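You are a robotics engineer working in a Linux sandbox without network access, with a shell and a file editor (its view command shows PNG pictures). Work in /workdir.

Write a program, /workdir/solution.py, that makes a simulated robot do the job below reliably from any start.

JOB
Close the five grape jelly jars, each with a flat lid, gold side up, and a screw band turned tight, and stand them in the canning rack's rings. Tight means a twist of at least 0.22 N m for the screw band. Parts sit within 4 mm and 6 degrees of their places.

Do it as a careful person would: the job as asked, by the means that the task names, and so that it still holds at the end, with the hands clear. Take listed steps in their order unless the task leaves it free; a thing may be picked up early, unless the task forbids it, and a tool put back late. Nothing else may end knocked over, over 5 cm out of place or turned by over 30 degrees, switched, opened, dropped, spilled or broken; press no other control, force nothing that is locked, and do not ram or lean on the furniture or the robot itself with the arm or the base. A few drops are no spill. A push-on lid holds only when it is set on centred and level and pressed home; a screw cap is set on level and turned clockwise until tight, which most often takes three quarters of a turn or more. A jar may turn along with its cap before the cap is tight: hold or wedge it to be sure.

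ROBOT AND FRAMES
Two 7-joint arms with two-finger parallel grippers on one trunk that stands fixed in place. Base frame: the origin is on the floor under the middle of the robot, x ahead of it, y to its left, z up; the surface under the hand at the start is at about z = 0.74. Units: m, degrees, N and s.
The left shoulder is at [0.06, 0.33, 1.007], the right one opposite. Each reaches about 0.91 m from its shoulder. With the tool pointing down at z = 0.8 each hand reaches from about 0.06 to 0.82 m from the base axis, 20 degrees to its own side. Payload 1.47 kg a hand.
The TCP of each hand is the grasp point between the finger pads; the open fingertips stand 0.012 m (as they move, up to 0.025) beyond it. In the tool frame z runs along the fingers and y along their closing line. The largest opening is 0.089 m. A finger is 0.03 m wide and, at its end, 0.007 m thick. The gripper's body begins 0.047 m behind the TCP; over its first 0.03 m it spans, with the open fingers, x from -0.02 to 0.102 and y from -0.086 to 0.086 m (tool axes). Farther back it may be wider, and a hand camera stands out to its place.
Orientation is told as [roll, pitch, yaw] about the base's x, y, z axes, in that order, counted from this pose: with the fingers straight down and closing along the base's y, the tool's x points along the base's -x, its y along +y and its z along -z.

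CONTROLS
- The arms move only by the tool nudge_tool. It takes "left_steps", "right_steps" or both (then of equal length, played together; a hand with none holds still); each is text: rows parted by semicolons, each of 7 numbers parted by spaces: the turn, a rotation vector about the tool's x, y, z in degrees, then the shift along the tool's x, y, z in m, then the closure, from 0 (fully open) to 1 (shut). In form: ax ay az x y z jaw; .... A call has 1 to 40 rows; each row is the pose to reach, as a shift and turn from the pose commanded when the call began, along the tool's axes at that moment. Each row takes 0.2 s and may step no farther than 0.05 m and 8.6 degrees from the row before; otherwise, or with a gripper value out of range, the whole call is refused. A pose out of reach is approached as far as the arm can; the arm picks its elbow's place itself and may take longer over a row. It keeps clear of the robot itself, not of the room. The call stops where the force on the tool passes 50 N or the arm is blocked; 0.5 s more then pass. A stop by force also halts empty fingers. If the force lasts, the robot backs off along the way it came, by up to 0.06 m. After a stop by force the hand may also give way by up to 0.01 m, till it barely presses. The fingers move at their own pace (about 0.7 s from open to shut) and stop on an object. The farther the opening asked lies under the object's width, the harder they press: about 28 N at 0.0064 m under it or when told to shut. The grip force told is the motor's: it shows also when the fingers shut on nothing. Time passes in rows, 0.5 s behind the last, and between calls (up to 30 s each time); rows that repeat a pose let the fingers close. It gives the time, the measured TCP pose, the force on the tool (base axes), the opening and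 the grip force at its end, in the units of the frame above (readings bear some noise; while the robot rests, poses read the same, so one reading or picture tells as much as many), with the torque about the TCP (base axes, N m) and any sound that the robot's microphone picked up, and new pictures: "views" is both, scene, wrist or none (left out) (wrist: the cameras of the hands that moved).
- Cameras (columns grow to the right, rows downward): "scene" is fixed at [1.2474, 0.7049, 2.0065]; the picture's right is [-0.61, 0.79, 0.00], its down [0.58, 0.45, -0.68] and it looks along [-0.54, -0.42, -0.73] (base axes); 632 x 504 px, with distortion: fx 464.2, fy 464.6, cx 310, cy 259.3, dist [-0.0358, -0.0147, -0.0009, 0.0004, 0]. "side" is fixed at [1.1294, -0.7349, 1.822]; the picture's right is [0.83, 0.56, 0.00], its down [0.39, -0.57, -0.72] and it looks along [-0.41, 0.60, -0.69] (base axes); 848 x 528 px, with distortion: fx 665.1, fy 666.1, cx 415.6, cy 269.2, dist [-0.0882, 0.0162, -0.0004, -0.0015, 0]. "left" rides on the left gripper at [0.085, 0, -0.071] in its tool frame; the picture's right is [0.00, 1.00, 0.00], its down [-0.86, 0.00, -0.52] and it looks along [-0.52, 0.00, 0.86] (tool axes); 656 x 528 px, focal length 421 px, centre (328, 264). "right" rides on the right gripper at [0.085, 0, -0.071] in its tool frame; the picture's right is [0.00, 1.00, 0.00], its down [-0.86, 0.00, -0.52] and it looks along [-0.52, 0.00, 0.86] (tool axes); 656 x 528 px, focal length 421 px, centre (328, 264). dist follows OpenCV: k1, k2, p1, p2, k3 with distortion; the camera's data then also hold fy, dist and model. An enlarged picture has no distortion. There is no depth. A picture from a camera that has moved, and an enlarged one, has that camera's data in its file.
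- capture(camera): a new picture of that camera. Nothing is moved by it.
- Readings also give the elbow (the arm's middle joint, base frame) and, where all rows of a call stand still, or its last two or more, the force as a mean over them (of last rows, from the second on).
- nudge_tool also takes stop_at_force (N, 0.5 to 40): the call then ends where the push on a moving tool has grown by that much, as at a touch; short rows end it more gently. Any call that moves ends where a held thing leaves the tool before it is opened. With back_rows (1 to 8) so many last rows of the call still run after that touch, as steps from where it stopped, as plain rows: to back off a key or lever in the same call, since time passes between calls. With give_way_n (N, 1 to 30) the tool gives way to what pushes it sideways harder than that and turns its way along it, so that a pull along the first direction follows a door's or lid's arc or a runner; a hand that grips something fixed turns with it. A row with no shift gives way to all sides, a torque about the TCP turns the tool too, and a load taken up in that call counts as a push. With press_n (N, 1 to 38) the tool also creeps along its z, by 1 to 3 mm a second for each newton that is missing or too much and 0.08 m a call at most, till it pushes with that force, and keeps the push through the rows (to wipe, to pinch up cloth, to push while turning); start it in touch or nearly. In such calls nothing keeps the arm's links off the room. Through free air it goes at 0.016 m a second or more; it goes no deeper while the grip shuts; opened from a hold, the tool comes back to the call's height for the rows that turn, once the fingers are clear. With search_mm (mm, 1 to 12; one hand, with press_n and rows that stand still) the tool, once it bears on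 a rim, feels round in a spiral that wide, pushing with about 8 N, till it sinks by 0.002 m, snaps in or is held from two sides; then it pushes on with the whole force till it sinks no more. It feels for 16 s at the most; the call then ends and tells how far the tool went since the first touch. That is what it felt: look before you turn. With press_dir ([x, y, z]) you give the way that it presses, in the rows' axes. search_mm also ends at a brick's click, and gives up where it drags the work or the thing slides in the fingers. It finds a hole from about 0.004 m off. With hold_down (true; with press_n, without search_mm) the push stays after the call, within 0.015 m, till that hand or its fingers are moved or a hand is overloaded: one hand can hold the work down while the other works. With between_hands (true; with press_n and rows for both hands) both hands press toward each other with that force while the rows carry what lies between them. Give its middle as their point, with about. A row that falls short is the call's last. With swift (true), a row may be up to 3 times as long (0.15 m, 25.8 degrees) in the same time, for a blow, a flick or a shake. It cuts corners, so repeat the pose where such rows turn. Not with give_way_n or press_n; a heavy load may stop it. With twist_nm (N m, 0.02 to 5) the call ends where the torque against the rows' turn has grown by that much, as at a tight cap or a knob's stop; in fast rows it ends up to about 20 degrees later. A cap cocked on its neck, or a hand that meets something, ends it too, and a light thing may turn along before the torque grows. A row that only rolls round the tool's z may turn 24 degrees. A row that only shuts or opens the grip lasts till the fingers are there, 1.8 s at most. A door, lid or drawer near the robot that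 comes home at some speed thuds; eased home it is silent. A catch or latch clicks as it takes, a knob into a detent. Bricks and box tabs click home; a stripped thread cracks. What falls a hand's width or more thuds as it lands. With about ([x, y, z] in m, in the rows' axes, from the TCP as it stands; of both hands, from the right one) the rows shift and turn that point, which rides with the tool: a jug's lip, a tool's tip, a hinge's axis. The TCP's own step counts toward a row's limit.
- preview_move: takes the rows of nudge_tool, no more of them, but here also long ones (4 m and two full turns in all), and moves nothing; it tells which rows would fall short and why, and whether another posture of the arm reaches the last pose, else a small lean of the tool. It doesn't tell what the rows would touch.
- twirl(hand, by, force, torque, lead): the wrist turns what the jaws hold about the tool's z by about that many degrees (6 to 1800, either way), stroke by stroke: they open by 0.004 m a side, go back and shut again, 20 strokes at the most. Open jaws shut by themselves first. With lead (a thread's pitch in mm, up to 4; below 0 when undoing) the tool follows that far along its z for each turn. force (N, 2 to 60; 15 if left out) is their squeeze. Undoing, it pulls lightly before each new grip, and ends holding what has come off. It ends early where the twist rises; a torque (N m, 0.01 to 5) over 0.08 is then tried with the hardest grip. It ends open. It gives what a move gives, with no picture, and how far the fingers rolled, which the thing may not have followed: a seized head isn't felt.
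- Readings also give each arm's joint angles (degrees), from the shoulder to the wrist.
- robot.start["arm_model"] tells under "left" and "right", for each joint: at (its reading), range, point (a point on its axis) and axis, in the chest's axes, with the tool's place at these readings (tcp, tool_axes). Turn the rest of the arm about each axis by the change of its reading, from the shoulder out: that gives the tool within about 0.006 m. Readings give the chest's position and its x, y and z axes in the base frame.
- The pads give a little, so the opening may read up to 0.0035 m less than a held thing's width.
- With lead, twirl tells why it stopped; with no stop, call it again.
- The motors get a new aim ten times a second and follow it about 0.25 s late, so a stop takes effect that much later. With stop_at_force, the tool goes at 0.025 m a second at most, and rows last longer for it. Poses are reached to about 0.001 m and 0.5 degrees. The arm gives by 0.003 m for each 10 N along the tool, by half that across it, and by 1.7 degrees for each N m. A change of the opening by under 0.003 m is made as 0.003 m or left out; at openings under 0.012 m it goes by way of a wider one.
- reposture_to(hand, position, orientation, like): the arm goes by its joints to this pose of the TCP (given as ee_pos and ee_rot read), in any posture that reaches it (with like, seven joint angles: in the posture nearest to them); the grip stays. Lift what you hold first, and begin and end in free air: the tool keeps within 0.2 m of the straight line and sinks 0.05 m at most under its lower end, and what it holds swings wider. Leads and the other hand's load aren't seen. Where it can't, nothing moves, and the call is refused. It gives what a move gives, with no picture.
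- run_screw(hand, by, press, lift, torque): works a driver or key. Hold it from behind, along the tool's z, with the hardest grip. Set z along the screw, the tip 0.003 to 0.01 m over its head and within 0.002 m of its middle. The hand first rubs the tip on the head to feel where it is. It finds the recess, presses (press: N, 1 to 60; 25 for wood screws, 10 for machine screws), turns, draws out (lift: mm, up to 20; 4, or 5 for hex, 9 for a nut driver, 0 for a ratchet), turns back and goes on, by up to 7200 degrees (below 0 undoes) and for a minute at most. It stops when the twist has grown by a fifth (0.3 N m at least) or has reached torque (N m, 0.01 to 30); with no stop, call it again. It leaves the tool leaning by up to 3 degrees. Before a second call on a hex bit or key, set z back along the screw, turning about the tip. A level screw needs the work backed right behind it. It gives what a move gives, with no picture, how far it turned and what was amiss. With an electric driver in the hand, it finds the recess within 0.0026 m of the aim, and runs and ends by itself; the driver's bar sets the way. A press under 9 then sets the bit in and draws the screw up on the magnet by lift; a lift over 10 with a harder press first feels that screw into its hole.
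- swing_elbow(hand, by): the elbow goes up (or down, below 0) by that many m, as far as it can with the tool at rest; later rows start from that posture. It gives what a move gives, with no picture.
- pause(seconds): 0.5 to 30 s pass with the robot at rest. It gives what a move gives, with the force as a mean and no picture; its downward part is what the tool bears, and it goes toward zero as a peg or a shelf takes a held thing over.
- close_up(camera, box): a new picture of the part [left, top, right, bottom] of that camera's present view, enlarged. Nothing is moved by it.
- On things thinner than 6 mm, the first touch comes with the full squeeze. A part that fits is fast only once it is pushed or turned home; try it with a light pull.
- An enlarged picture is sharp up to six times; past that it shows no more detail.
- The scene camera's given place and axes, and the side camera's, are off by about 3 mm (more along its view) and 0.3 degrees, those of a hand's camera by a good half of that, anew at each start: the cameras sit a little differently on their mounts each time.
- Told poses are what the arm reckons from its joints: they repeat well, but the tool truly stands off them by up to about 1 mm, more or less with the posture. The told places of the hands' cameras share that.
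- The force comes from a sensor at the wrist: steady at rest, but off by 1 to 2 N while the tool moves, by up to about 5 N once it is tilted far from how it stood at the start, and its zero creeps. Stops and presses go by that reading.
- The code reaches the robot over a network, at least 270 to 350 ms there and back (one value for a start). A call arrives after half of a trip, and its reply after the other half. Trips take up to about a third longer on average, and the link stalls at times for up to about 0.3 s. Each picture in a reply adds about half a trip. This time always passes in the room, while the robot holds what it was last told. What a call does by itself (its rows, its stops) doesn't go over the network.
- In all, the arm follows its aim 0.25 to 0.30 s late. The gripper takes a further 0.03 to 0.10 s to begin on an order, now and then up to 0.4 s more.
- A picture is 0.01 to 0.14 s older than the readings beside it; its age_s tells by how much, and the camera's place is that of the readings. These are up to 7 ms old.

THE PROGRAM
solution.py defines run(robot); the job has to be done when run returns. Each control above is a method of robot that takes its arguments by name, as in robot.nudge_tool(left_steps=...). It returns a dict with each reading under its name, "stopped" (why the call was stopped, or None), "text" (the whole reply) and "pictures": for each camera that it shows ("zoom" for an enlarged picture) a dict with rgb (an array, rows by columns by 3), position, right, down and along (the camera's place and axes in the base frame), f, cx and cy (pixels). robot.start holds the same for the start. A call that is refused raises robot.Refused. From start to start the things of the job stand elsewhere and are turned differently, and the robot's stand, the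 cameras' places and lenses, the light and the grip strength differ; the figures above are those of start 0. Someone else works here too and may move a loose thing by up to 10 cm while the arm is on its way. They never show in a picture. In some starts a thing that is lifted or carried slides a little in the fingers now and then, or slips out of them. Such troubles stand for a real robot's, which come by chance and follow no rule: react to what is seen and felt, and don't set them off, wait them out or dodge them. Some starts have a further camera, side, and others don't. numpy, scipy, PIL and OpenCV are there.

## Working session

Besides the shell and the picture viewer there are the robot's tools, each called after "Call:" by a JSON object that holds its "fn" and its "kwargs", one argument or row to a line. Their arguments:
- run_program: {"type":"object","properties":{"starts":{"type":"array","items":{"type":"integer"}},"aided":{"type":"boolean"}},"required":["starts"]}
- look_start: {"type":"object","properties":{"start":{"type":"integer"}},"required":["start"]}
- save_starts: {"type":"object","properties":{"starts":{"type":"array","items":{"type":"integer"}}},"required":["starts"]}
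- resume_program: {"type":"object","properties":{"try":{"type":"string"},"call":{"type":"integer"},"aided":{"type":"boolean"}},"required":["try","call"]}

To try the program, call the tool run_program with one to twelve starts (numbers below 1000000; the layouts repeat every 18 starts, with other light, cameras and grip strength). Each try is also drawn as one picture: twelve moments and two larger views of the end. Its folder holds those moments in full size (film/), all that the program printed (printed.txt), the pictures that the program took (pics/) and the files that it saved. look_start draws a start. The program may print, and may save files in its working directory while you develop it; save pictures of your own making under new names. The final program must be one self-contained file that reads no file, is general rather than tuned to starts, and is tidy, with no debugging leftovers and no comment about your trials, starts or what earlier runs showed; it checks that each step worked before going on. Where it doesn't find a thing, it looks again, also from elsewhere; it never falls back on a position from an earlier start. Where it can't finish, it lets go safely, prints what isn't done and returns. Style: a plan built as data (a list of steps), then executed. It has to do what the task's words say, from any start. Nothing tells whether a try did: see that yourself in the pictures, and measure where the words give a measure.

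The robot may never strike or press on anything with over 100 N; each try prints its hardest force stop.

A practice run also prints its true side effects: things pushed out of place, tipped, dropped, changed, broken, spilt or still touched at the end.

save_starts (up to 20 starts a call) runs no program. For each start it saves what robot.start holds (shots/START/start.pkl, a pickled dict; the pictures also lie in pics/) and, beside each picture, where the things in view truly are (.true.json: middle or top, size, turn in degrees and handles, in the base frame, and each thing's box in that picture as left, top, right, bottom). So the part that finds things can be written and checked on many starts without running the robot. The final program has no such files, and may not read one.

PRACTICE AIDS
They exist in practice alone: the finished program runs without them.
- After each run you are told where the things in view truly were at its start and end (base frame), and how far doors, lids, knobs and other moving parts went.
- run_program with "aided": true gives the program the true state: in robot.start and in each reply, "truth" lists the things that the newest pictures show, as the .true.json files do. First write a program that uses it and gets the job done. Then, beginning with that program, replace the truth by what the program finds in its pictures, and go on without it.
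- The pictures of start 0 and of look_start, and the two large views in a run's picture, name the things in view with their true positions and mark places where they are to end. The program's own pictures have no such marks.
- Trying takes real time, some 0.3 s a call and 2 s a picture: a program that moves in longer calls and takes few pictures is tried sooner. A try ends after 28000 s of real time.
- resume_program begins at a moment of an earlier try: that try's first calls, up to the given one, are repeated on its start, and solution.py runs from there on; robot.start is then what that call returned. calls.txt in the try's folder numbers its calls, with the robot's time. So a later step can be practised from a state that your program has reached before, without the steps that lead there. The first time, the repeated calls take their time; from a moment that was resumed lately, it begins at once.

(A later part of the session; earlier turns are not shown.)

```bash
cd /workdir && ls && cat build.sh && cat src/a_head.py src/b_vision.py
```

```text
__pycache__
build.sh
dev.py
ds.py
e1.py
e2.py
e3.py
e4.py
e5.py
e6.py
exp_head.py
final.py
geo.py
geo2.py
keep_v1.py
lg.sh
mont.py
mounts.pkl
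pics
rp.py
runs
shots
side.py
solution.py
src
start0
summ.py
t1.py
t10.py
t11.py
t2.py
t20.py
t21.py
t3.py
t4.py
t5.py
t6.py
t7.py
t8.py
t9.py
tk.py
v
vt.py
x1.py
x2.py
#!/bin/bash
cd /workdir; cat src/*.py > final.py; cp final.py solution.py
[ "$1" = dev ] && cat dev.py >> solution.py
python3 -m py_compile solution.py && wc -l final.py
"""Close five jelly jars with flat lids and screw bands, and stand them in the canning rack.

The left hand brings one jar at a time to a free place near the table's front edge. The right
hand lays a lid and a band on it and then holds it from the side while the left hand screws the
band tight. The left hand then stands the jar in a ring of the rack. All things are found and
measured with the two hand cameras.
"""
from collections import Counter, namedtuple
from dataclasses import dataclass

import cv2
import numpy as np
from scipy import ndimage
from scipy.optimize import least_squares
from scipy.signal import fftconvolve
from scipy.spatial.transform import Rotation

UP = np.array([0.0, 0.0, 1.0])
TABLE_Z = 0.74
MAT_Z = 0.748
LID_REST_Z = 0.76
RACK_FOUND = 0.5
RACK_SURE = 0.7


# ---------------------------------------------------------------------------------- geometry

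def unit(vector):
    return vector / np.linalg.norm(vector, axis=-1, keepdims=True)


def toward(heading):
    """Level unit vector for a heading in degrees."""
    angle = np.radians(heading)
    return np.stack([np.cos(angle), np.sin(angle), np.zeros_like(angle)], axis=-1)


def heading_of(vector):
    return np.degrees(np.arctan2(vector[1], vector[0]))


def angle_between(a, b):
    return np.degrees(np.arccos(np.clip(unit(a) @ unit(b), -1, 1)))


def apart(a, b):
    """Distance between points as seen from above."""
    return np.linalg.norm(np.asarray(a)[..., :2] - np.asarray(b)[..., :2], axis=-1)


def at_height(point, z):
    return np.array([point[0], point[1], z])


def swing(start, end):
    """The shortest rotation that turns one direction into another."""
    axis = np.cross(start, end)
    angle = np.radians(angle_between(start, end))
    return Rotation.from_rotvec(axis / (np.linalg.norm(axis) + 1e-12) * angle).as_matrix()


def tool_axes(heading, tilt=0.0):
    """Tool pointing down, its camera on the side of the heading, its tips leaning that way."""
    lean = Rotation.from_euler('ZY', [heading, -tilt], degrees=True)
    return lean.as_matrix() @ np.diag([1.0, -1.0, -1.0])


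# ------------------------------------------------------------------------------------ vision

def tones(rgb):
    """Colours on a scale that makes edges in shade as strong as edges in light."""
    return np.sqrt(rgb + 10)


def purple(rgb):
    red, green, blue = np.moveaxis(rgb, -1, 0)
    return (np.minimum(red, 1.5 * blue) - green) / (red + green + blue + 30)


def gold(rgb):
    red, green, blue = np.moveaxis(rgb, -1, 0)
    return (green - blue) / (red + green + blue + 30)


def jelly_tones(rgb):
    return 3 * purple(rgb)[..., None]


def lid_tones(rgb):
    return np.dstack([0.1 * tones(rgb), 4 * gold(rgb)])


def edge_field(image, faint):
    """Thin edges as complex numbers: strength from 0 to 1, and twice the normal's angle."""
    image = ndimage.gaussian_filter(image, (1.2, 1.2, 0))
    dy, dx = np.gradient(image, axis=(0, 1))
    tensor = ((dx + 1j * dy) ** 2).sum(axis=2)
    slope = np.sqrt(np.abs(tensor))
    normal = np.sqrt(tensor) / (slope + 1e-9)
    y, x = np.indices(slope.shape, np.float32)
    crest = np.ones(slope.shape, bool)
    for side in (normal, -normal):
        crest &= slope >= cv2.remap(slope, x + side.real, y + side.imag, cv2.INTER_LINEAR)
    return crest * normal ** 2 * slope ** 2 / (slope ** 2 + faint ** 2)


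def spread(edges, sigma):
    """Widens thin edges, keeping their height; two channels for the two parts of each number."""
    parts = np.dstack([edges.real, edges.imag]).astype(np.float32)
    return cv2.GaussianBlur(parts, (0, 0), sigma) * np.float32(sigma * np.sqrt(2 * np.pi))


class View:
    """A picture from a hand's camera, with that camera's mounting error taken out."""

    def __init__(self, picture, mount):
        self.rgb = picture['rgb'].astype(np.float32)
        told = np.array([picture['right'], picture['down'], picture['along']])
        self.told_axes = Rotation.from_matrix(told).as_matrix()
        self.origin = np.array(picture['position']) + mount[:3] @ self.told_axes
        self.axes = Rotation.from_rotvec(mount[3:]).as_matrix() @ self.told_axes
        self.focal = picture['f']
        self.middle = np.array([picture['cx'], picture['cy']]) - 0.5

    def project(self, points):
        local = (points - self.origin) @ self.axes.T
        return self.middle + self.focal * local[..., :2] / np.maximum(local[..., 2:], 0.01)

    def shows(self, points):
        pixels = self.project(points)
        return np.all((pixels >= 0) & (pixels <= np.array(self.rgb.shape[1::-1]) - 1), axis=-1)

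    def sample(self, image, points, border=cv2.BORDER_CONSTANT):
        pixels = self.project(points).astype(np.float32)
        return cv2.remap(image, pixels, None, cv2.INTER_LINEAR, borderMode=border)

    def pixels_per_metre(self, point):
        return self.focal / ((point - self.origin) @ self.axes[2])


@dataclass(frozen=True)
class Shape:
    """A round part as circles (radius, height over its top, where each can be seen)."""
    circles: tuple
    radius: float
    height: float
    least_score: float
    doubt: float = 0.0
    channels: object = tones

    def outline(self, eye):
        """Points and tangents of the edges that show from the eye, all in the part's frame."""
        spokes = toward(np.arange(0, 360, 6.0))
        points, tangents = [], []
        for radius, height, seen in self.circles:
            ring = radius * spokes + height * UP
            sight = eye - ring
            if seen == 'top':
                keep = np.ones(len(ring), bool)
            elif seen == 'wall':
                keep = (sight * spokes).sum(axis=1) > 0
            else:
                window_radius, window_height = seen
                crossing = ring + sight * (window_height - height) / sight[:, 2:]
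                keep = apart(crossing, UP) < window_radius
            points.append(ring[keep])
            tangents.append(np.cross(UP, spokes[keep]))
        return np.concatenate(points), np.concatenate(tangents)


FLANGE = (0.0253, 0.0)
JELLY = (0.0255, -0.0065)
MOUTH = (0.0258, 0.0)
BAND_EDGES = ((*FLANGE, 'top'), (0.0303, 0.0, 'top'), (0.0315, -0.0011, 'top'))
BAND_WALL = ((0.0317, -0.0127, 'wall'), (0.0324, -0.0146, 'wall'))
JAR = Shape(((*JELLY, MOUTH), (*MOUTH, JELLY)), 0.032, 0.096, 0.52, 0.0, jelly_tones)
LID = Shape(((0.0298, -0.002, 'top'),), 0.030, 0.004, 0.5, 0.12, lid_tones)
LIDDED_JAR = Shape(LID.circles, 0.032, 0.098, 0.5, 0.12, lid_tones)
BAND = Shape(BAND_EDGES + BAND_WALL + ((0.0309, -0.017, FLANGE),), 0.033, 0.0175, 0.58)
CLOSED_JAR = Shape(BAND_EDGES + BAND_WALL, 0.033, 0.1, 0.58)

Fit = namedtuple('Fit', 'top axis score', defaults=(UP, 0.0))


class Evidence:
    """Tells how well outlines lie on the edges of a view, coarsely and finely."""

    def __init__(self, view, channels, near, widths):
        self.view = view
        edges = edge_field(channels(view.rgb), faint=0.09)
        scale = view.pixels_per_metre(near)
        self.maps = [spread(edges, max(width * scale, 0.9)) for width in widths]

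    def directions(self, points, tangents):
        along = self.view.project(points + 1e-4 * tangents) - self.view.project(points)
        normal = -(unit(along) @ [1, 1j]) ** 2
        return np.stack([normal.real, normal.imag], axis=-1)

    def rate(self, level, outlines, directions):
        match = (self.view.sample(self.maps[level], outlines) * directions).sum(axis=-1)
        return np.tanh(1.5 * match).mean(axis=-1)


def evolve(rate, crowd, rng, gather):
    """Differential evolution, which roams widely or gathers round the best; best ones first."""
    ratings = rate(crowd)
    for _ in range(22 if gather else 120):
        a, b = rng.integers(len(crowd), size=(2, len(crowd)))
        leaders = rng.choice(np.argsort(-ratings)[:len(crowd) // 5], len(crowd))
        stride = rng.uniform(0.1, 0.9, (len(crowd), 1)) ** 2
        trials = crowd + stride * (crowd[a] - crowd[b] + gather * (crowd[leaders] - crowd))
        tried = rate(trials)
        crowd = np.where((tried > ratings)[:, None], trials, crowd)
        ratings = np.maximum(tried, ratings)
    order = np.argsort(-ratings)
    return crowd[order], ratings[order]


def search(evidence, shape, guess, play, lean, rng):
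    """The place of a round part's top and its axis, this near a guess (m across, along; degrees)."""
    frame = swing(UP, guess.axis)
    limits = np.array([play[0], play[0], play[1], np.radians(lean), np.radians(lean)])

    def poses(crowd):
        turn = Rotation.from_rotvec(np.c_[crowd[:, 3:], np.zeros(len(crowd))])
        return guess.top + crowd[:, :3] @ frame.T, frame @ turn.as_matrix()

    crowd = rng.uniform(-1, 1, (3000, 5)) * limits
    best = np.zeros((1, 5))
    for level, size in enumerate((200, 120, 60)):
        (centre,), (turn,) = poses(best)
        points, tangents = shape.outline((evidence.view.origin - centre) @ turn)
        directions = evidence.directions(centre + points @ turn.T, tangents @ turn.T)

        def rate(crowd):
            centres, turns = poses(crowd)
            outlines = centres[:, None] + points @ turns.transpose(0, 2, 1)
            excess = np.maximum(np.abs(crowd) / limits - 1, 0).sum(axis=1)
            leaning = np.linalg.norm(crowd[:, 3:], axis=1)
            return evidence.rate(level, outlines, directions) - excess - 0.08 * leaning

        if level:
            jitter = rng.normal(size=(1000, 5)) * np.minimum(limits, [5e-4, 5e-4, 1e-3, .03, .03])
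            crowd = np.r_[crowd, rng.choice(crowd, 1000) + jitter / level]
        crowd, ratings = evolve(rate, crowd[np.argsort(-rate(crowd))[:size]], rng, level > 0)
        best = crowd[:1]
    (centre,), (turn,) = poses(best)
    return Fit(centre, turn[:, 2], ratings[0])


def fit_part(view, shape, guess, lean=17.0):
    """A round part's place near a guess. Without a lean, its height and axis are taken as known."""
    rng = np.random.default_rng(0)
    evidence = Evidence(view, shape.channels, guess.top, (0.0007, 0.0004, 0.0002))

    expected = search(evidence, shape, guess, (0.012, 0.003), 1.0, rng)
    if not lean:
        return expected
    near = search(evidence, shape, guess, (0.005, 0.005), 7.0, rng)
    wide = search(evidence, shape, guess, (0.012, 0.012), lean, rng)
    free = max(near, wide, key=lambda fit: fit.score)
    return free if free.score > expected.score + shape.doubt else expected
```

```bash
cd /workdir && cat src/c_find.py
```

```text
class Plan:
    """A view redrawn as seen from straight above on a level plane, in cells of a millimetre."""
    CELL = 0.001

    def __init__(self, view, z, x_range=(0.3, 1.0), y_range=(-0.55, 0.8)):
        x, y = np.meshgrid(np.arange(*x_range, self.CELL), np.arange(*y_range, self.CELL))
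        points = np.dstack([x, y, np.full_like(x, z)])
        shown = view.shows(points)
        box = np.ix_(shown.any(axis=1), shown.any(axis=0))
        self.points, self.shown = points[box], shown[box]
        self.rgb = view.sample(view.rgb, self.points, cv2.BORDER_REPLICATE)

    def offsets(self, radius):
        reach = int(radius / self.CELL) + 3
        y, x = np.mgrid[-reach:reach + 1, -reach:reach + 1] * self.CELL
        return x + 1j * y

    def edges(self):
        return edge_field(tones(self.rgb), faint=0.12) * self.shown

    def ring_match(self, edges, radius, slack=0.001):
        """For each cell, the share of a circle round it that runs along edges."""
        offsets = self.offsets(radius + 2 * slack)
        ring = np.exp(-0.5 * ((np.abs(offsets) - radius) / slack) ** 2)
        kernel = ring * np.exp(-2j * np.angle(offsets)) * self.CELL / (2 * np.pi * radius)
        return fftconvolve(edges, kernel, mode='same').real

    def mean_within(self, values, inner, outer):
        distance = np.abs(self.offsets(outer))
        kernel = (distance >= inner) & (distance <= outer)
        return fftconvolve(values * self.shown, kernel / kernel.sum(), mode='same')

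    def peaks(self, rating, least):
        tops = (rating == ndimage.maximum_filter(rating, 71)) & (rating > least)
        return [Fit(point, UP, score) for point, score in zip(self.points[tops], rating[tops])]


def spot_jars(view):
    """Open jars, by the purple disc of their jelly."""
    plan = Plan(view, MAT_Z + JAR.height + JELLY[1])
    jelly = (purple(plan.rgb) > 0.16).astype(float)
    rating = plan.mean_within(jelly, 0, 0.024) - 0.6 * plan.mean_within(jelly, 0.028, 0.034)
    return [fit._replace(top=fit.top - JELLY[1] * UP) for fit in plan.peaks(rating, 0.55)]


def golden_disc(plan):
    """For each cell, whether a lid-sized disc round it is gold."""
    tint = gold(plan.rgb)
    inside, rim, around = (plan.mean_within(tint, *span)
                           for span in ((0, 0.028), (0.026, 0.03), (0.032, 0.036)))
    return (inside > around + 0.04) | (rim > 0.1)


def spot_lids(view):
    """Lids, by their round outline and their gold."""
    plan = Plan(view, LID_REST_Z)
    return plan.peaks(plan.ring_match(plan.edges(), LID.radius) * golden_disc(plan), 0.42)


def spot_bands(view):
    """Bands, by the two edges of their grey flange."""
    plan = Plan(view, MAT_Z + BAND.height)
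    edges = plan.edges()
    rating = np.minimum(plan.ring_match(edges, FLANGE[0]), plan.ring_match(edges, 0.0312))
    over_jelly = plan.mean_within(purple(plan.rgb), 0, 0.02) > 0.05
    return plan.peaks(rating * ~golden_disc(plan) * ~over_jelly, 0.42)


def spot_covered_jars(view):
    """Jars with a lid on, with or without a band."""
    plan = Plan(view, TABLE_Z + CLOSED_JAR.height + 0.003)
    edges = plan.edges()
    rating = np.maximum(plan.ring_match(edges, FLANGE[0]), plan.ring_match(edges, LID.radius))
    return plan.peaks(rating * (plan.mean_within(gold(plan.rgb), 0, 0.02) > 0.08), 0.42)


def in_sight(view, points, balls):
    """Which points the view shows past the balls, given as rows of x, y, z and radius."""
    rays = points - view.origin
    centres = balls[:, :3] - view.origin
    depth = unit(rays) @ centres.T
    covered = (centres ** 2).sum(axis=1) - depth ** 2 < balls[:, 3] ** 2
    nearer = depth < np.linalg.norm(rays, axis=1, keepdims=True)
    return view.shows(points) & ~(covered & nearer).any(axis=1)


@dataclass(frozen=True)
class Rack:
    """The canning rack: the middle of its foot, and the heading of its first ring."""
    centre: np.ndarray
    heading: float
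    score: float = 0.0

    RADIUS = 0.112
    RING_HEIGHT = 0.031
    FLOOR_HEIGHT = 0.004

    def ring(self, index):
        """Where the foot of a jar stands in a ring."""
        return self.centre + 0.075 * toward(self.heading + 72.0 * index) + self.FLOOR_HEIGHT * UP

    def numbered_like(self, earlier):
        """This rack, or the earlier one's turn where the two differ only by whole rings."""
        turn = (self.heading - earlier.heading + 36) % 72 - 36
        return Rack(self.centre, earlier.heading + turn, self.score)

    def handles(self):
        bearings = self.heading + np.array([80.0, 90.0, 100.0, -80.0, -90.0, -100.0])
        return self.centre + 0.12 * toward(bearings) + 0.063 * UP

    def wires(self):
        """Points along the wires, and the wires' directions there."""
        circles = [(at_height(self.ring(k), self.centre[2] + self.RING_HEIGHT), 0.0354)
                   for k in range(5)]
        circles += [(self.centre + 0.002 * UP, radius) for radius in (0.04, self.RADIUS)]
        spokes = toward(self.heading + np.arange(0, 360, 5.0))
        points = [middle + radius * spokes for middle, radius in circles]
        tangents = [np.cross(UP, spokes)] * len(circles)
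        first, across = toward(self.heading), toward(self.heading + 90.0)
        for offset, direction in [(0.02 * k * first, across) for k in range(-5, 6)] + [(0, first)]:
            steps = np.linspace(-1, 1, 14)[:, None] * np.sqrt(0.108 ** 2 - np.sum(offset ** 2))
            points.append(self.centre + offset + steps * direction + 0.003 * UP)
            tangents.append(np.tile(direction, (14, 1)))
        return np.concatenate(points), np.concatenate(tangents)


def fit_rack(view, guess, balls, evidence=None):
    """The rack's place and turn, searched for near a guess."""
    rng = np.random.default_rng(0)
    evidence = evidence or Evidence(view, tones, guess.centre, (0.0025, 0.0013))
    points, tangents = guess.wires()
    seen = in_sight(view, points, balls)
    if seen.sum() < 60:
        return Rack(guess.centre, guess.heading)
    points, directions = points[seen], evidence.directions(points[seen], tangents[seen])
    limits = np.array([0.007, 0.007, 0.004, np.radians(4)])
    crowd = rng.uniform(-1, 1, (1500, 4)) * limits
    for level, size in enumerate((100, 50)):
        def rate(crowd):
            turns = Rotation.from_rotvec(crowd[:, 3:] * UP).as_matrix()
            wires = (points - guess.centre) @ turns.transpose(0, 2, 1) + guess.centre
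            excess = np.maximum(np.abs(crowd) / limits - 1, 0).sum(axis=1)
            return evidence.rate(level, wires + crowd[:, None, :3], directions) - excess

        crowd = np.r_[crowd, rng.choice(crowd, 300) + rng.normal(size=(300, 4)) * limits / 8]
        crowd, ratings = evolve(rate, crowd[np.argsort(-rate(crowd))[:size]], rng, True)
    return Rack(guess.centre + crowd[0, :3], guess.heading + np.degrees(crowd[0, 3]), ratings[0])


def spot_rack(view, balls):
    """The rack, wherever it stands in the view: first its round foot, then its turn."""
    plan = Plan(view, TABLE_Z + 0.002)
    feet = plan.peaks(plan.ring_match(plan.edges(), Rack.RADIUS, slack=0.0015), 0.1)
    best = Rack(np.zeros(3), 0.0)
    for foot in sorted(feet, key=lambda fit: -fit.score)[:3]:
        centre = at_height(foot.top, TABLE_Z)
        evidence = Evidence(view, tones, centre, (0.0025, 0.0013))

        def rate(rack):
            points, tangents = rack.wires()
            return evidence.rate(0, points[None], evidence.directions(points, tangents))[0]

        rough = max((Rack(centre, heading) for heading in np.arange(0, 180, 2.0)), key=rate)
        for heading in rough.heading + np.arange(0, 360, 36.0):
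            best = max(best, fit_rack(view, Rack(centre, heading), balls, evidence),
                       key=lambda rack: rack.score)
        if best.score > RACK_FOUND:
            break
    return best


def bare_table(view, rack):
    """Points on the table round the rack, and how far each is from any edge or thing."""
    plan = Plan(view, TABLE_Z)
    shades = tones(plan.rgb)
    slope = np.linalg.norm([ndimage.gaussian_gradient_magnitude(channel, 1.2)
                            for channel in np.moveaxis(shades, -1, 0)], axis=0)
    distance = apart(plan.points, rack.centre)
    beside_rack = (distance > 0.118) & (distance < 0.135) & plan.shown
    wood = np.median(shades[beside_rack].mean(axis=-1))
    plain = (slope < 0.035 * wood) & (shades.mean(axis=-1) > 0.55 * wood) & plan.shown
    plain = ndimage.binary_erosion(plain, iterations=2)
    patches, _ = ndimage.label(plain)
    in_front = plain & beside_rack & (plan.points[..., 0] < rack.centre[0])
    table = plain & (patches == np.bincount(patches[in_front], minlength=1).argmax())
    return plan.points, (ndimage.distance_transform_edt(table) + 2) * Plan.CELL
```

```bash
cd /workdir && cat src/d_hand.py
```

```text
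# ------------------------------------------------------------------------------------- hands

OPEN = 0.089
TIP = 0.02
PAD_HALF_WIDTH = 0.016
TOOL_AT_ZERO = np.diag([-1.0, 1.0, -1.0])
CAMERA_PLACE = np.array([0.085, 0.0, -0.071])
CAMERA_AXES = np.array([[0.0, 1.0, 0.0], [-0.856, 0.0, -0.517], [-0.517, 0.0, 0.856]])
PAST_THE_LOAD = np.array([0.048, 0.0, 0.075])
TRAVEL_Z = 0.885
TOP_POSTURE = (0, -16, 0, 128, 0, 68, 0)
SIDE_POSTURE = (26, 40, 35, 135, -150, 80, 150)

Pose = namedtuple('Pose', 'position axes')
Load = namedtuple('Load', 'shape top axis')


class Trouble(Exception):
    """A step did not work out."""


def shifted(pose, offset):
    return Pose(pose.position + offset, pose.axes)


def spin_and_lean(start, end):
    """The turn between poses, as a spin about the upright that never faces the robot, and a lean."""
    first, last = (heading_of(np.cross(UP, pose.axes[:, 1])) for pose in (start, end))
    spin = np.radians(last - first) * UP
    unspun = Rotation.from_rotvec(-spin).as_matrix() @ end.axes
    return spin, Rotation.from_matrix(start.axes.T @ unspun).as_rotvec()


def blend(start, end, share):
    spin, lean = Rotation.from_rotvec(share * np.array(spin_and_lean(start, end))).as_matrix()
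    return Pose(start.position + share * (end.position - start.position), spin @ start.axes @ lean)


def turn_between(start, end):
    return np.degrees(np.linalg.norm(spin_and_lean(start, end), axis=1).sum())


def gripper_points(opening):
    """Points on the outside of the gripper, in the tool's frame."""
    half = opening / 2
    finger = [(x, half + thickness, z) for x in (-PAD_HALF_WIDTH, 0, PAD_HALF_WIDTH)
              for thickness, z in ((0, TIP), (0.0075, TIP), (0.014, TIP - 0.008), (0.014, -0.02))]
    knuckle = [(0, half + 0.013, -0.028), (0, half + 0.03, -0.045), (0, 0.086, -0.06)]
    body = [(0.02, 0.05, -0.047), (-0.02, 0.05, -0.047), (0.073, 0.013, -0.066),
            (0.106, 0.013, -0.066), (-0.056, 0.03, -0.082), (-0.056, 0.03, -0.12),
            (-0.05, 0.05, -0.16), (-0.09, 0.03, -0.2), (-0.12, 0.03, -0.25)]
    one_side = np.array(finger + knuckle + body)
    return np.r_[one_side, one_side * [1, -1, 1]]


class Hand:
    """One arm with its gripper, its camera and what it holds."""

    def __init__(self, robot, name):
        self.robot = robot
        self.name = name
        self.side = 1 if name == 'left' else -1
        self.shoulder = np.array(robot.start['chest position']) + [0.06, 0.33 * self.side, 0]
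        self.lens = {key: robot.start['pictures'][name][key] for key in ('f', 'cx', 'cy')}
        self.picture_size = np.array(robot.start['pictures'][name]['rgb'].shape[1::-1])
        self.reply = robot.start
        self.opening = OPEN
        self.mount = np.zeros(6)
        self.load = None
        self.sideways = False

    def reading(self, key):
        return np.array(self.reply[f'{self.name}_{key}'])

    @property
    def pose(self):
        turn = Rotation.from_euler('xyz', self.reading('ee_rot'), degrees=True)
        return Pose(self.reading('ee_pos'), turn.as_matrix() @ TOOL_AT_ZERO)

    def bearing(self, point):
        return heading_of(point - self.shoulder)

    def stretch(self, pose):
        """How far the wrist is from the shoulder with the tool at this pose."""
        flange = pose.position - 0.247 * pose.axes[:, 2] - self.shoulder
        along = flange @ pose.axes[:, 2]
        return np.hypot(along, np.linalg.norm(flange - along * pose.axes[:, 2]) - 0.076)

    def reaches(self, pose):
        return 0.26 < self.stretch(pose) < 0.635

    def outline(self, opening=None):
        """Points on the gripper and on what it holds, in the tool's frame."""
        if self.load is None:
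            return gripper_points(opening or self.opening)
        shape, top, axis = self.load
        rim = shape.radius * toward(np.arange(0, 360, 30.0)) @ swing(UP, axis).T
        return np.r_[gripper_points(2 * shape.radius), top + rim - shape.height * axis]

    def balls(self):
        """Balls that cover the fingers and what they hold, in the base frame."""
        half = float(self.reading('width')) / 2 + 0.008
        balls = [(0, side * half, z, 0.019) for side in (-1, 1) for z in (0.01, -0.005, -0.02)]
        if self.load:
            shape, top, axis = self.load
            balls += [(*(top - depth * axis), shape.radius + 0.003)
                      for depth in np.arange(0, shape.height, 0.016)]
        balls = np.array(balls)
        return np.c_[self.pose.position + balls[:, :3] @ self.pose.axes.T, balls[:, 3]]

    def play(self, rows, **options):
        """Plays rows of (turn, shift) along the tool's axes; tells why they stopped, if so."""
        jaw = np.clip(1 - self.opening / OPEN, 0, 1)
        text = ';'.join(' '.join(f'{value:.5f}' for value in (*turn, *shift, jaw))
                        for turn, shift in rows)
        self.reply = self.robot.nudge_tool(**{f'{self.name}_steps': text}, **options)
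        return self.reply['stopped']

    def follow(self, poses, step, **options):
        """Goes through the poses by steps of at most this length; tells why it stopped, if so."""
        track = [self.pose]
        for pose in poses:
            start = track[-1]
            count = int(max(np.linalg.norm(pose.position - start.position) / step,
                            turn_between(start, pose) / 7.5)) + 1
            track += [blend(start, pose, (k + 1) / count) for k in range(count)]
        track = track[1:-1] + [blend(track[-2], track[-1], 0.7), track[-1]]
        for first in range(0, len(track), 40):
            position, axes = self.pose
            rows = [(Rotation.from_matrix(axes.T @ pose.axes).as_rotvec(degrees=True),
                     axes.T @ (pose.position - position)) for pose in track[first:first + 40]]
            stopped = self.play(rows, **options)
            if stopped:
                return stopped
        return None

    def move(self, *poses, step=0.04):
        """A move through free air, which has to arrive."""
        stopped = self.follow(poses, step)
        self.check_load()
        if stopped:
            raise Trouble(f'the {self.name} hand was stopped: {stopped}')
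        if np.linalg.norm(self.pose.position - poses[-1].position) > 0.008:
            raise Trouble(f'the {self.name} hand did not reach its aim')

    def settle(self, pose):
        """A short, slow move that ends over the pose as exactly as the arm can."""
        for _ in range(4):
            self.move(pose, step=0.008)
            if apart(self.pose.position, pose.position) < 0.0004:
                break

    def feel_toward(self, pose, force, step=0.005):
        """A slow move that ends at a touch; tells whether there was one."""
        stopped = self.follow([pose], step, stop_at_force=force)
        self.check_load()
        return bool(stopped)

    def lower(self, pose, past, force=3.0):
        """Lowers the load to a little past a pose; how far over it it came to rest, if it did."""
        if not self.feel_toward(shifted(pose, -past * UP), force, step=0.0015):
            return None
        return self.pose.position[2] - pose.position[2]

    def travel(self, goal):
        """Goes to a pose over the tops of the jars."""
        start, outline = self.pose, self.outline()
        if apart(start.position, goal.position) < 0.015 and turn_between(start, goal) < 12:
            self.move(goal, step=0.02)
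            return
        shares = np.linspace(0, 1, int(turn_between(start, goal) / 25) + 2)
        self.move(*(raised(blend(start, goal, share), outline, TRAVEL_Z) for share in shares), goal)

    def carry(self, goal, posts):
        self.move(*plan_carry(self, goal, posts), step=0.025)

    def fly(self, goal):
        """Takes the empty hand up and on to a high pose, with the arm in its usual posture."""
        if self.pose.position[2] < 0.96:
            self.rise(0.97 - self.pose.position[2])
        self.reposture(goal, TOP_POSTURE)

    def park(self):
        self.fly(Pose(np.array([0.42, 0.43 * self.side, 1.02]), tool_axes(0.0, 10)))

    def rise(self, height):
        self.move(shifted(self.pose, height * UP), step=0.02)

    def grip(self, opening):
        """Sets the fingers and gives the opening that they reached."""
        self.opening = opening
        self.play([(np.zeros(3), np.zeros(3))])
        return float(self.reading('width'))

    def clamps(self, shape):
        """Whether the fingers press on something as wide as this part."""
        return (abs(self.reading('width') - 2 * shape.radius + 0.001) < 0.0035
                and self.reading('grip_force') > 6)

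    def check_load(self):
        if self.load and not self.clamps(self.load.shape):
            self.load = None
            raise Trouble(f'something slipped out of the {self.name} hand')

    def take(self, shape, part, pose, squeeze):
        """Brings the fingers down round a part, grips it and lifts it a little."""
        self.opening = 2 * shape.radius + 0.014
        self.travel(raised(pose, self.outline(), part.top[2] + 0.012))
        self.feel_toward(pose, force=6)
        if self.pose.position[2] - pose.position[2] > 0.004:
            raise Trouble('the fingers came down on something')
        self.grip(squeeze)
        if not self.clamps(shape):
            raise Trouble('the fingers did not close on the part')
        self.hold(shape, part)
        self.load = self.load._replace(top=self.load.top * [1, 0, 1])
        self.move(shifted(self.pose, 0.015 * UP), step=0.008)

    def let_go(self):
        width = float(self.reading('width'))
        self.load = None
        self.grip(min(width + 0.014, OPEN))

    def roll(self, angle, row, lead, **options):
        """Turns clockwise about the tool's axis, following a thread of this lead."""
        angles = np.linspace(0, angle, int(abs(angle) / row) + 2)[1:]
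        return self.play([(a * UP, a / 360 * lead * UP) for a in angles], **options)

    def reposture(self, pose, posture):
        turn = Rotation.from_matrix(pose.axes @ TOOL_AT_ZERO).as_euler('xyz', degrees=True)
        self.reply = self.robot.reposture_to(hand=self.name, position=pose.position.tolist(),
                                             orientation=turn.tolist(), like=list(posture))
        self.sideways = posture is SIDE_POSTURE
        if np.linalg.norm(self.pose.position - pose.position) > 0.01:
            raise Trouble(f'the {self.name} arm did not reach its posture')

    def look(self):
        return View(self.robot.capture(camera=self.name)['pictures'][self.name], self.mount)

    def look_down(self, x, y, z):
        """A view straight down, from the hand at this place."""
        if self.opening < OPEN:
            self.grip(OPEN)
        self.fly(Pose(np.array([x, y, z]), tool_axes(0.0, 31)))
        return self.look()

    def zoom(self, point, size):
        """An enlarged view of a field of this size round a point."""
        position, axes = self.pose
        local = CAMERA_AXES @ (axes.T @ (point - position) - CAMERA_PLACE)
        scale = self.lens['f'] / max(local[2], 0.03)
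        half = np.minimum(scale * size / 2 * self.picture_size / self.picture_size[1],
                          self.picture_size / 2)
        middle = np.array([self.lens['cx'], self.lens['cy']]) + scale * local[:2]
        middle = np.clip(middle, half, self.picture_size - half)
        box = [int(value) for value in (*(middle - half), *(middle + half))]
        return View(self.robot.close_up(camera=self.name, box=box)['pictures']['zoom'], self.mount)

    def measure(self, shape, guess, lean=17.0):
        """The exact place of a part from a close look, or None where it isn't near the guess."""
        fit = fit_part(self.zoom(guess.top, 0.1), shape, guess, lean)
        return fit if fit.score >= shape.least_score else None

    def measure_load(self):
        """Sees how the held part lies in the fingers now."""
        before = self.held()
        fit = self.measure(self.load.shape, before)
        if fit is not None:
            turned = angle_between(fit.axis, before.axis) > 1.0
            self.hold(self.load.shape, fit if turned else fit._replace(axis=before.axis))

    def held(self):
        """Where the top of the held part is, and its axis, in the base frame."""
        position, axes = self.pose
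        return Fit(position + axes @ self.load.top, axes @ self.load.axis)

    def hold(self, shape, part):
        position, axes = self.pose
        self.load = Load(shape, axes.T @ (part.top - position), axes.T @ part.axis)

    def placing(self, top, heading, axis=UP):
        """The pose with this heading that has the held part's top there, and its axis so."""
        axes = tool_axes(heading)
        axes = swing(axes @ self.load.axis, axis) @ axes
        return Pose(top - axes @ self.load.top, axes)


def solve_mount(sightings):
    """A camera's mounting error from (view, fit) pairs of one part, and the misfit left."""
    def misfits(unknown):
        turn = Rotation.from_rotvec(unknown[3:6]).as_matrix()
        rows = [unknown[:3] + view.told_axes @ (fit.top - view.origin) @ turn
                - view.told_axes @ (unknown[6:] - view.origin) for view, fit in sightings]
        return np.array(rows)

    def weighted(unknown):
        return np.r_[(misfits(unknown) / [3e-4, 3e-4, 6e-4]).ravel(), unknown[:6] / 0.003]

    start = np.r_[np.zeros(6), sightings[0][1].top]
    unknown = least_squares(weighted, start, x_scale=1e-3).x
    return unknown[:6], np.abs(misfits(unknown)).max()


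# ---------------------------------------------------------------------------------- planning

GRASP_TILTS = (0, 10, 20, 30, 40, 50)

Grasp = namedtuple('Grasp', 'pose heading tilt')


def clearance(points, posts):
    """The least gap between points and upright posts, given as rows of x, y, top and radius."""
    sideways = apart(points[:, None], posts) - posts[:, 3]
    return np.maximum(sideways, points[:, None, 2] - posts[:, 2]).min(initial=1.0)


def raised(pose, outline, z):
    """The pose, lifted if need be so that no point of the outline is lower than z."""
    return shifted(pose, max(z - pose.position[2] - (outline @ pose.axes[2]).min(), 0) * UP)


def grip_offset(shape, tilt):
    """Where the middle of a part's top lies in the tool's frame when it is gripped at a tilt."""
    sin, cos = np.sin(np.radians(tilt)), np.cos(np.radians(tilt))
    axis = np.array([sin, 0, -cos])
    if shape in (JAR, LIDDED_JAR):
        return min(0.03, (0.038 - 0.03 * sin) / cos) * axis
    if shape is CLOSED_JAR:
        return min(0.008 + 0.016 * sin, (0.038 - 0.033 * sin) / cos) * axis
    across = -0.009 * min(tilt / 30, 1)
    tips_below_middle = (0.0048 + 0.003 * sin) if shape is LID else 0.004
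    along = TIP - (tips_below_middle - (across + PAD_HALF_WIDTH) * sin) / cos
    return np.array([across, 0, along]) + shape.height / 2 * axis


def plan_grasp(hand, shape, part, posts, tilts=GRASP_TILTS, spurned=()):
    """The way to have the fingers round a part that is in reach and best clears the posts."""
    outline = gripper_points(2 * shape.radius + 0.014)
    upright = swing(UP, part.axis)
    options = []
    for tilt in tilts:
        for turn in range(-90, 91, 10):
            heading = hand.bearing(part.top) + turn
            axes = upright @ tool_axes(heading, tilt)
            pose = Pose(part.top - axes @ grip_offset(shape, tilt), axes)
            above = raised(shifted(pose, 0.06 * UP), outline, TRAVEL_Z)
            if hand.reaches(pose) and hand.reaches(above):
                gap = clearance(pose.position + outline @ axes.T, posts)
                again = any(abs(heading - other) < 25 for other in spurned)
                cost = 0.02 * tilt + 0.004 * abs(turn) - 100 * min(gap, 0.016) + again
                options.append((cost, Grasp(pose, heading, tilt)))
    if not options:
        raise Trouble(f'a part is out of the {hand.name} hand\'s reach')
    return min(options, key=lambda option: option[0])[1]


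def plan_carry(hand, goal, posts):
    """Poses that take the load to the goal just over what is in the way, round it if lower."""
    start, outline = hand.pose, hand.outline()
    count = int(max(apart(goal.position, start.position) / 0.02, turn_between(start, goal) / 6)) + 2
    shares = np.linspace(0, 1, count)
    line = [blend(start, goal, share) for share in shares]
    across = np.cross(UP, goal.position - start.position)
    front = min(start.position[0], goal.position[0]) - 0.005
    routes = []
    for bow in np.arange(-0.6, 0.61, 0.1):
        poses = [Pose(at_height(pose.position + bow * np.sin(np.pi * share) * across, 0), pose.axes)
                 for pose, share in zip(line, shares)]
        heights = []
        for pose in poses:
            points = pose.position + outline @ pose.axes.T
            over = apart(points[:, None], posts) < posts[:, 3] + 0.01
            ground = np.where(over, posts[:, 2], MAT_Z).max(axis=1, initial=MAT_Z)
            heights.append((ground - points[:, 2]).max() + 0.014)
        heights[0] = max(heights[0], start.position[2])
        heights[-1] = max(heights[-1], goal.position[2])
        heights = ndimage.maximum_filter1d(heights, 5)
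        poses = [shifted(pose, height * UP) for pose, height in zip(poses, heights)]
        faults = sum(pose.position[0] < front or hand.stretch(pose) > 0.642 for pose in poses)
        routes.append((faults + heights.mean() + 0.02 * abs(bow), poses))
    return min(routes, key=lambda route: route[0])[1] + [goal]
```

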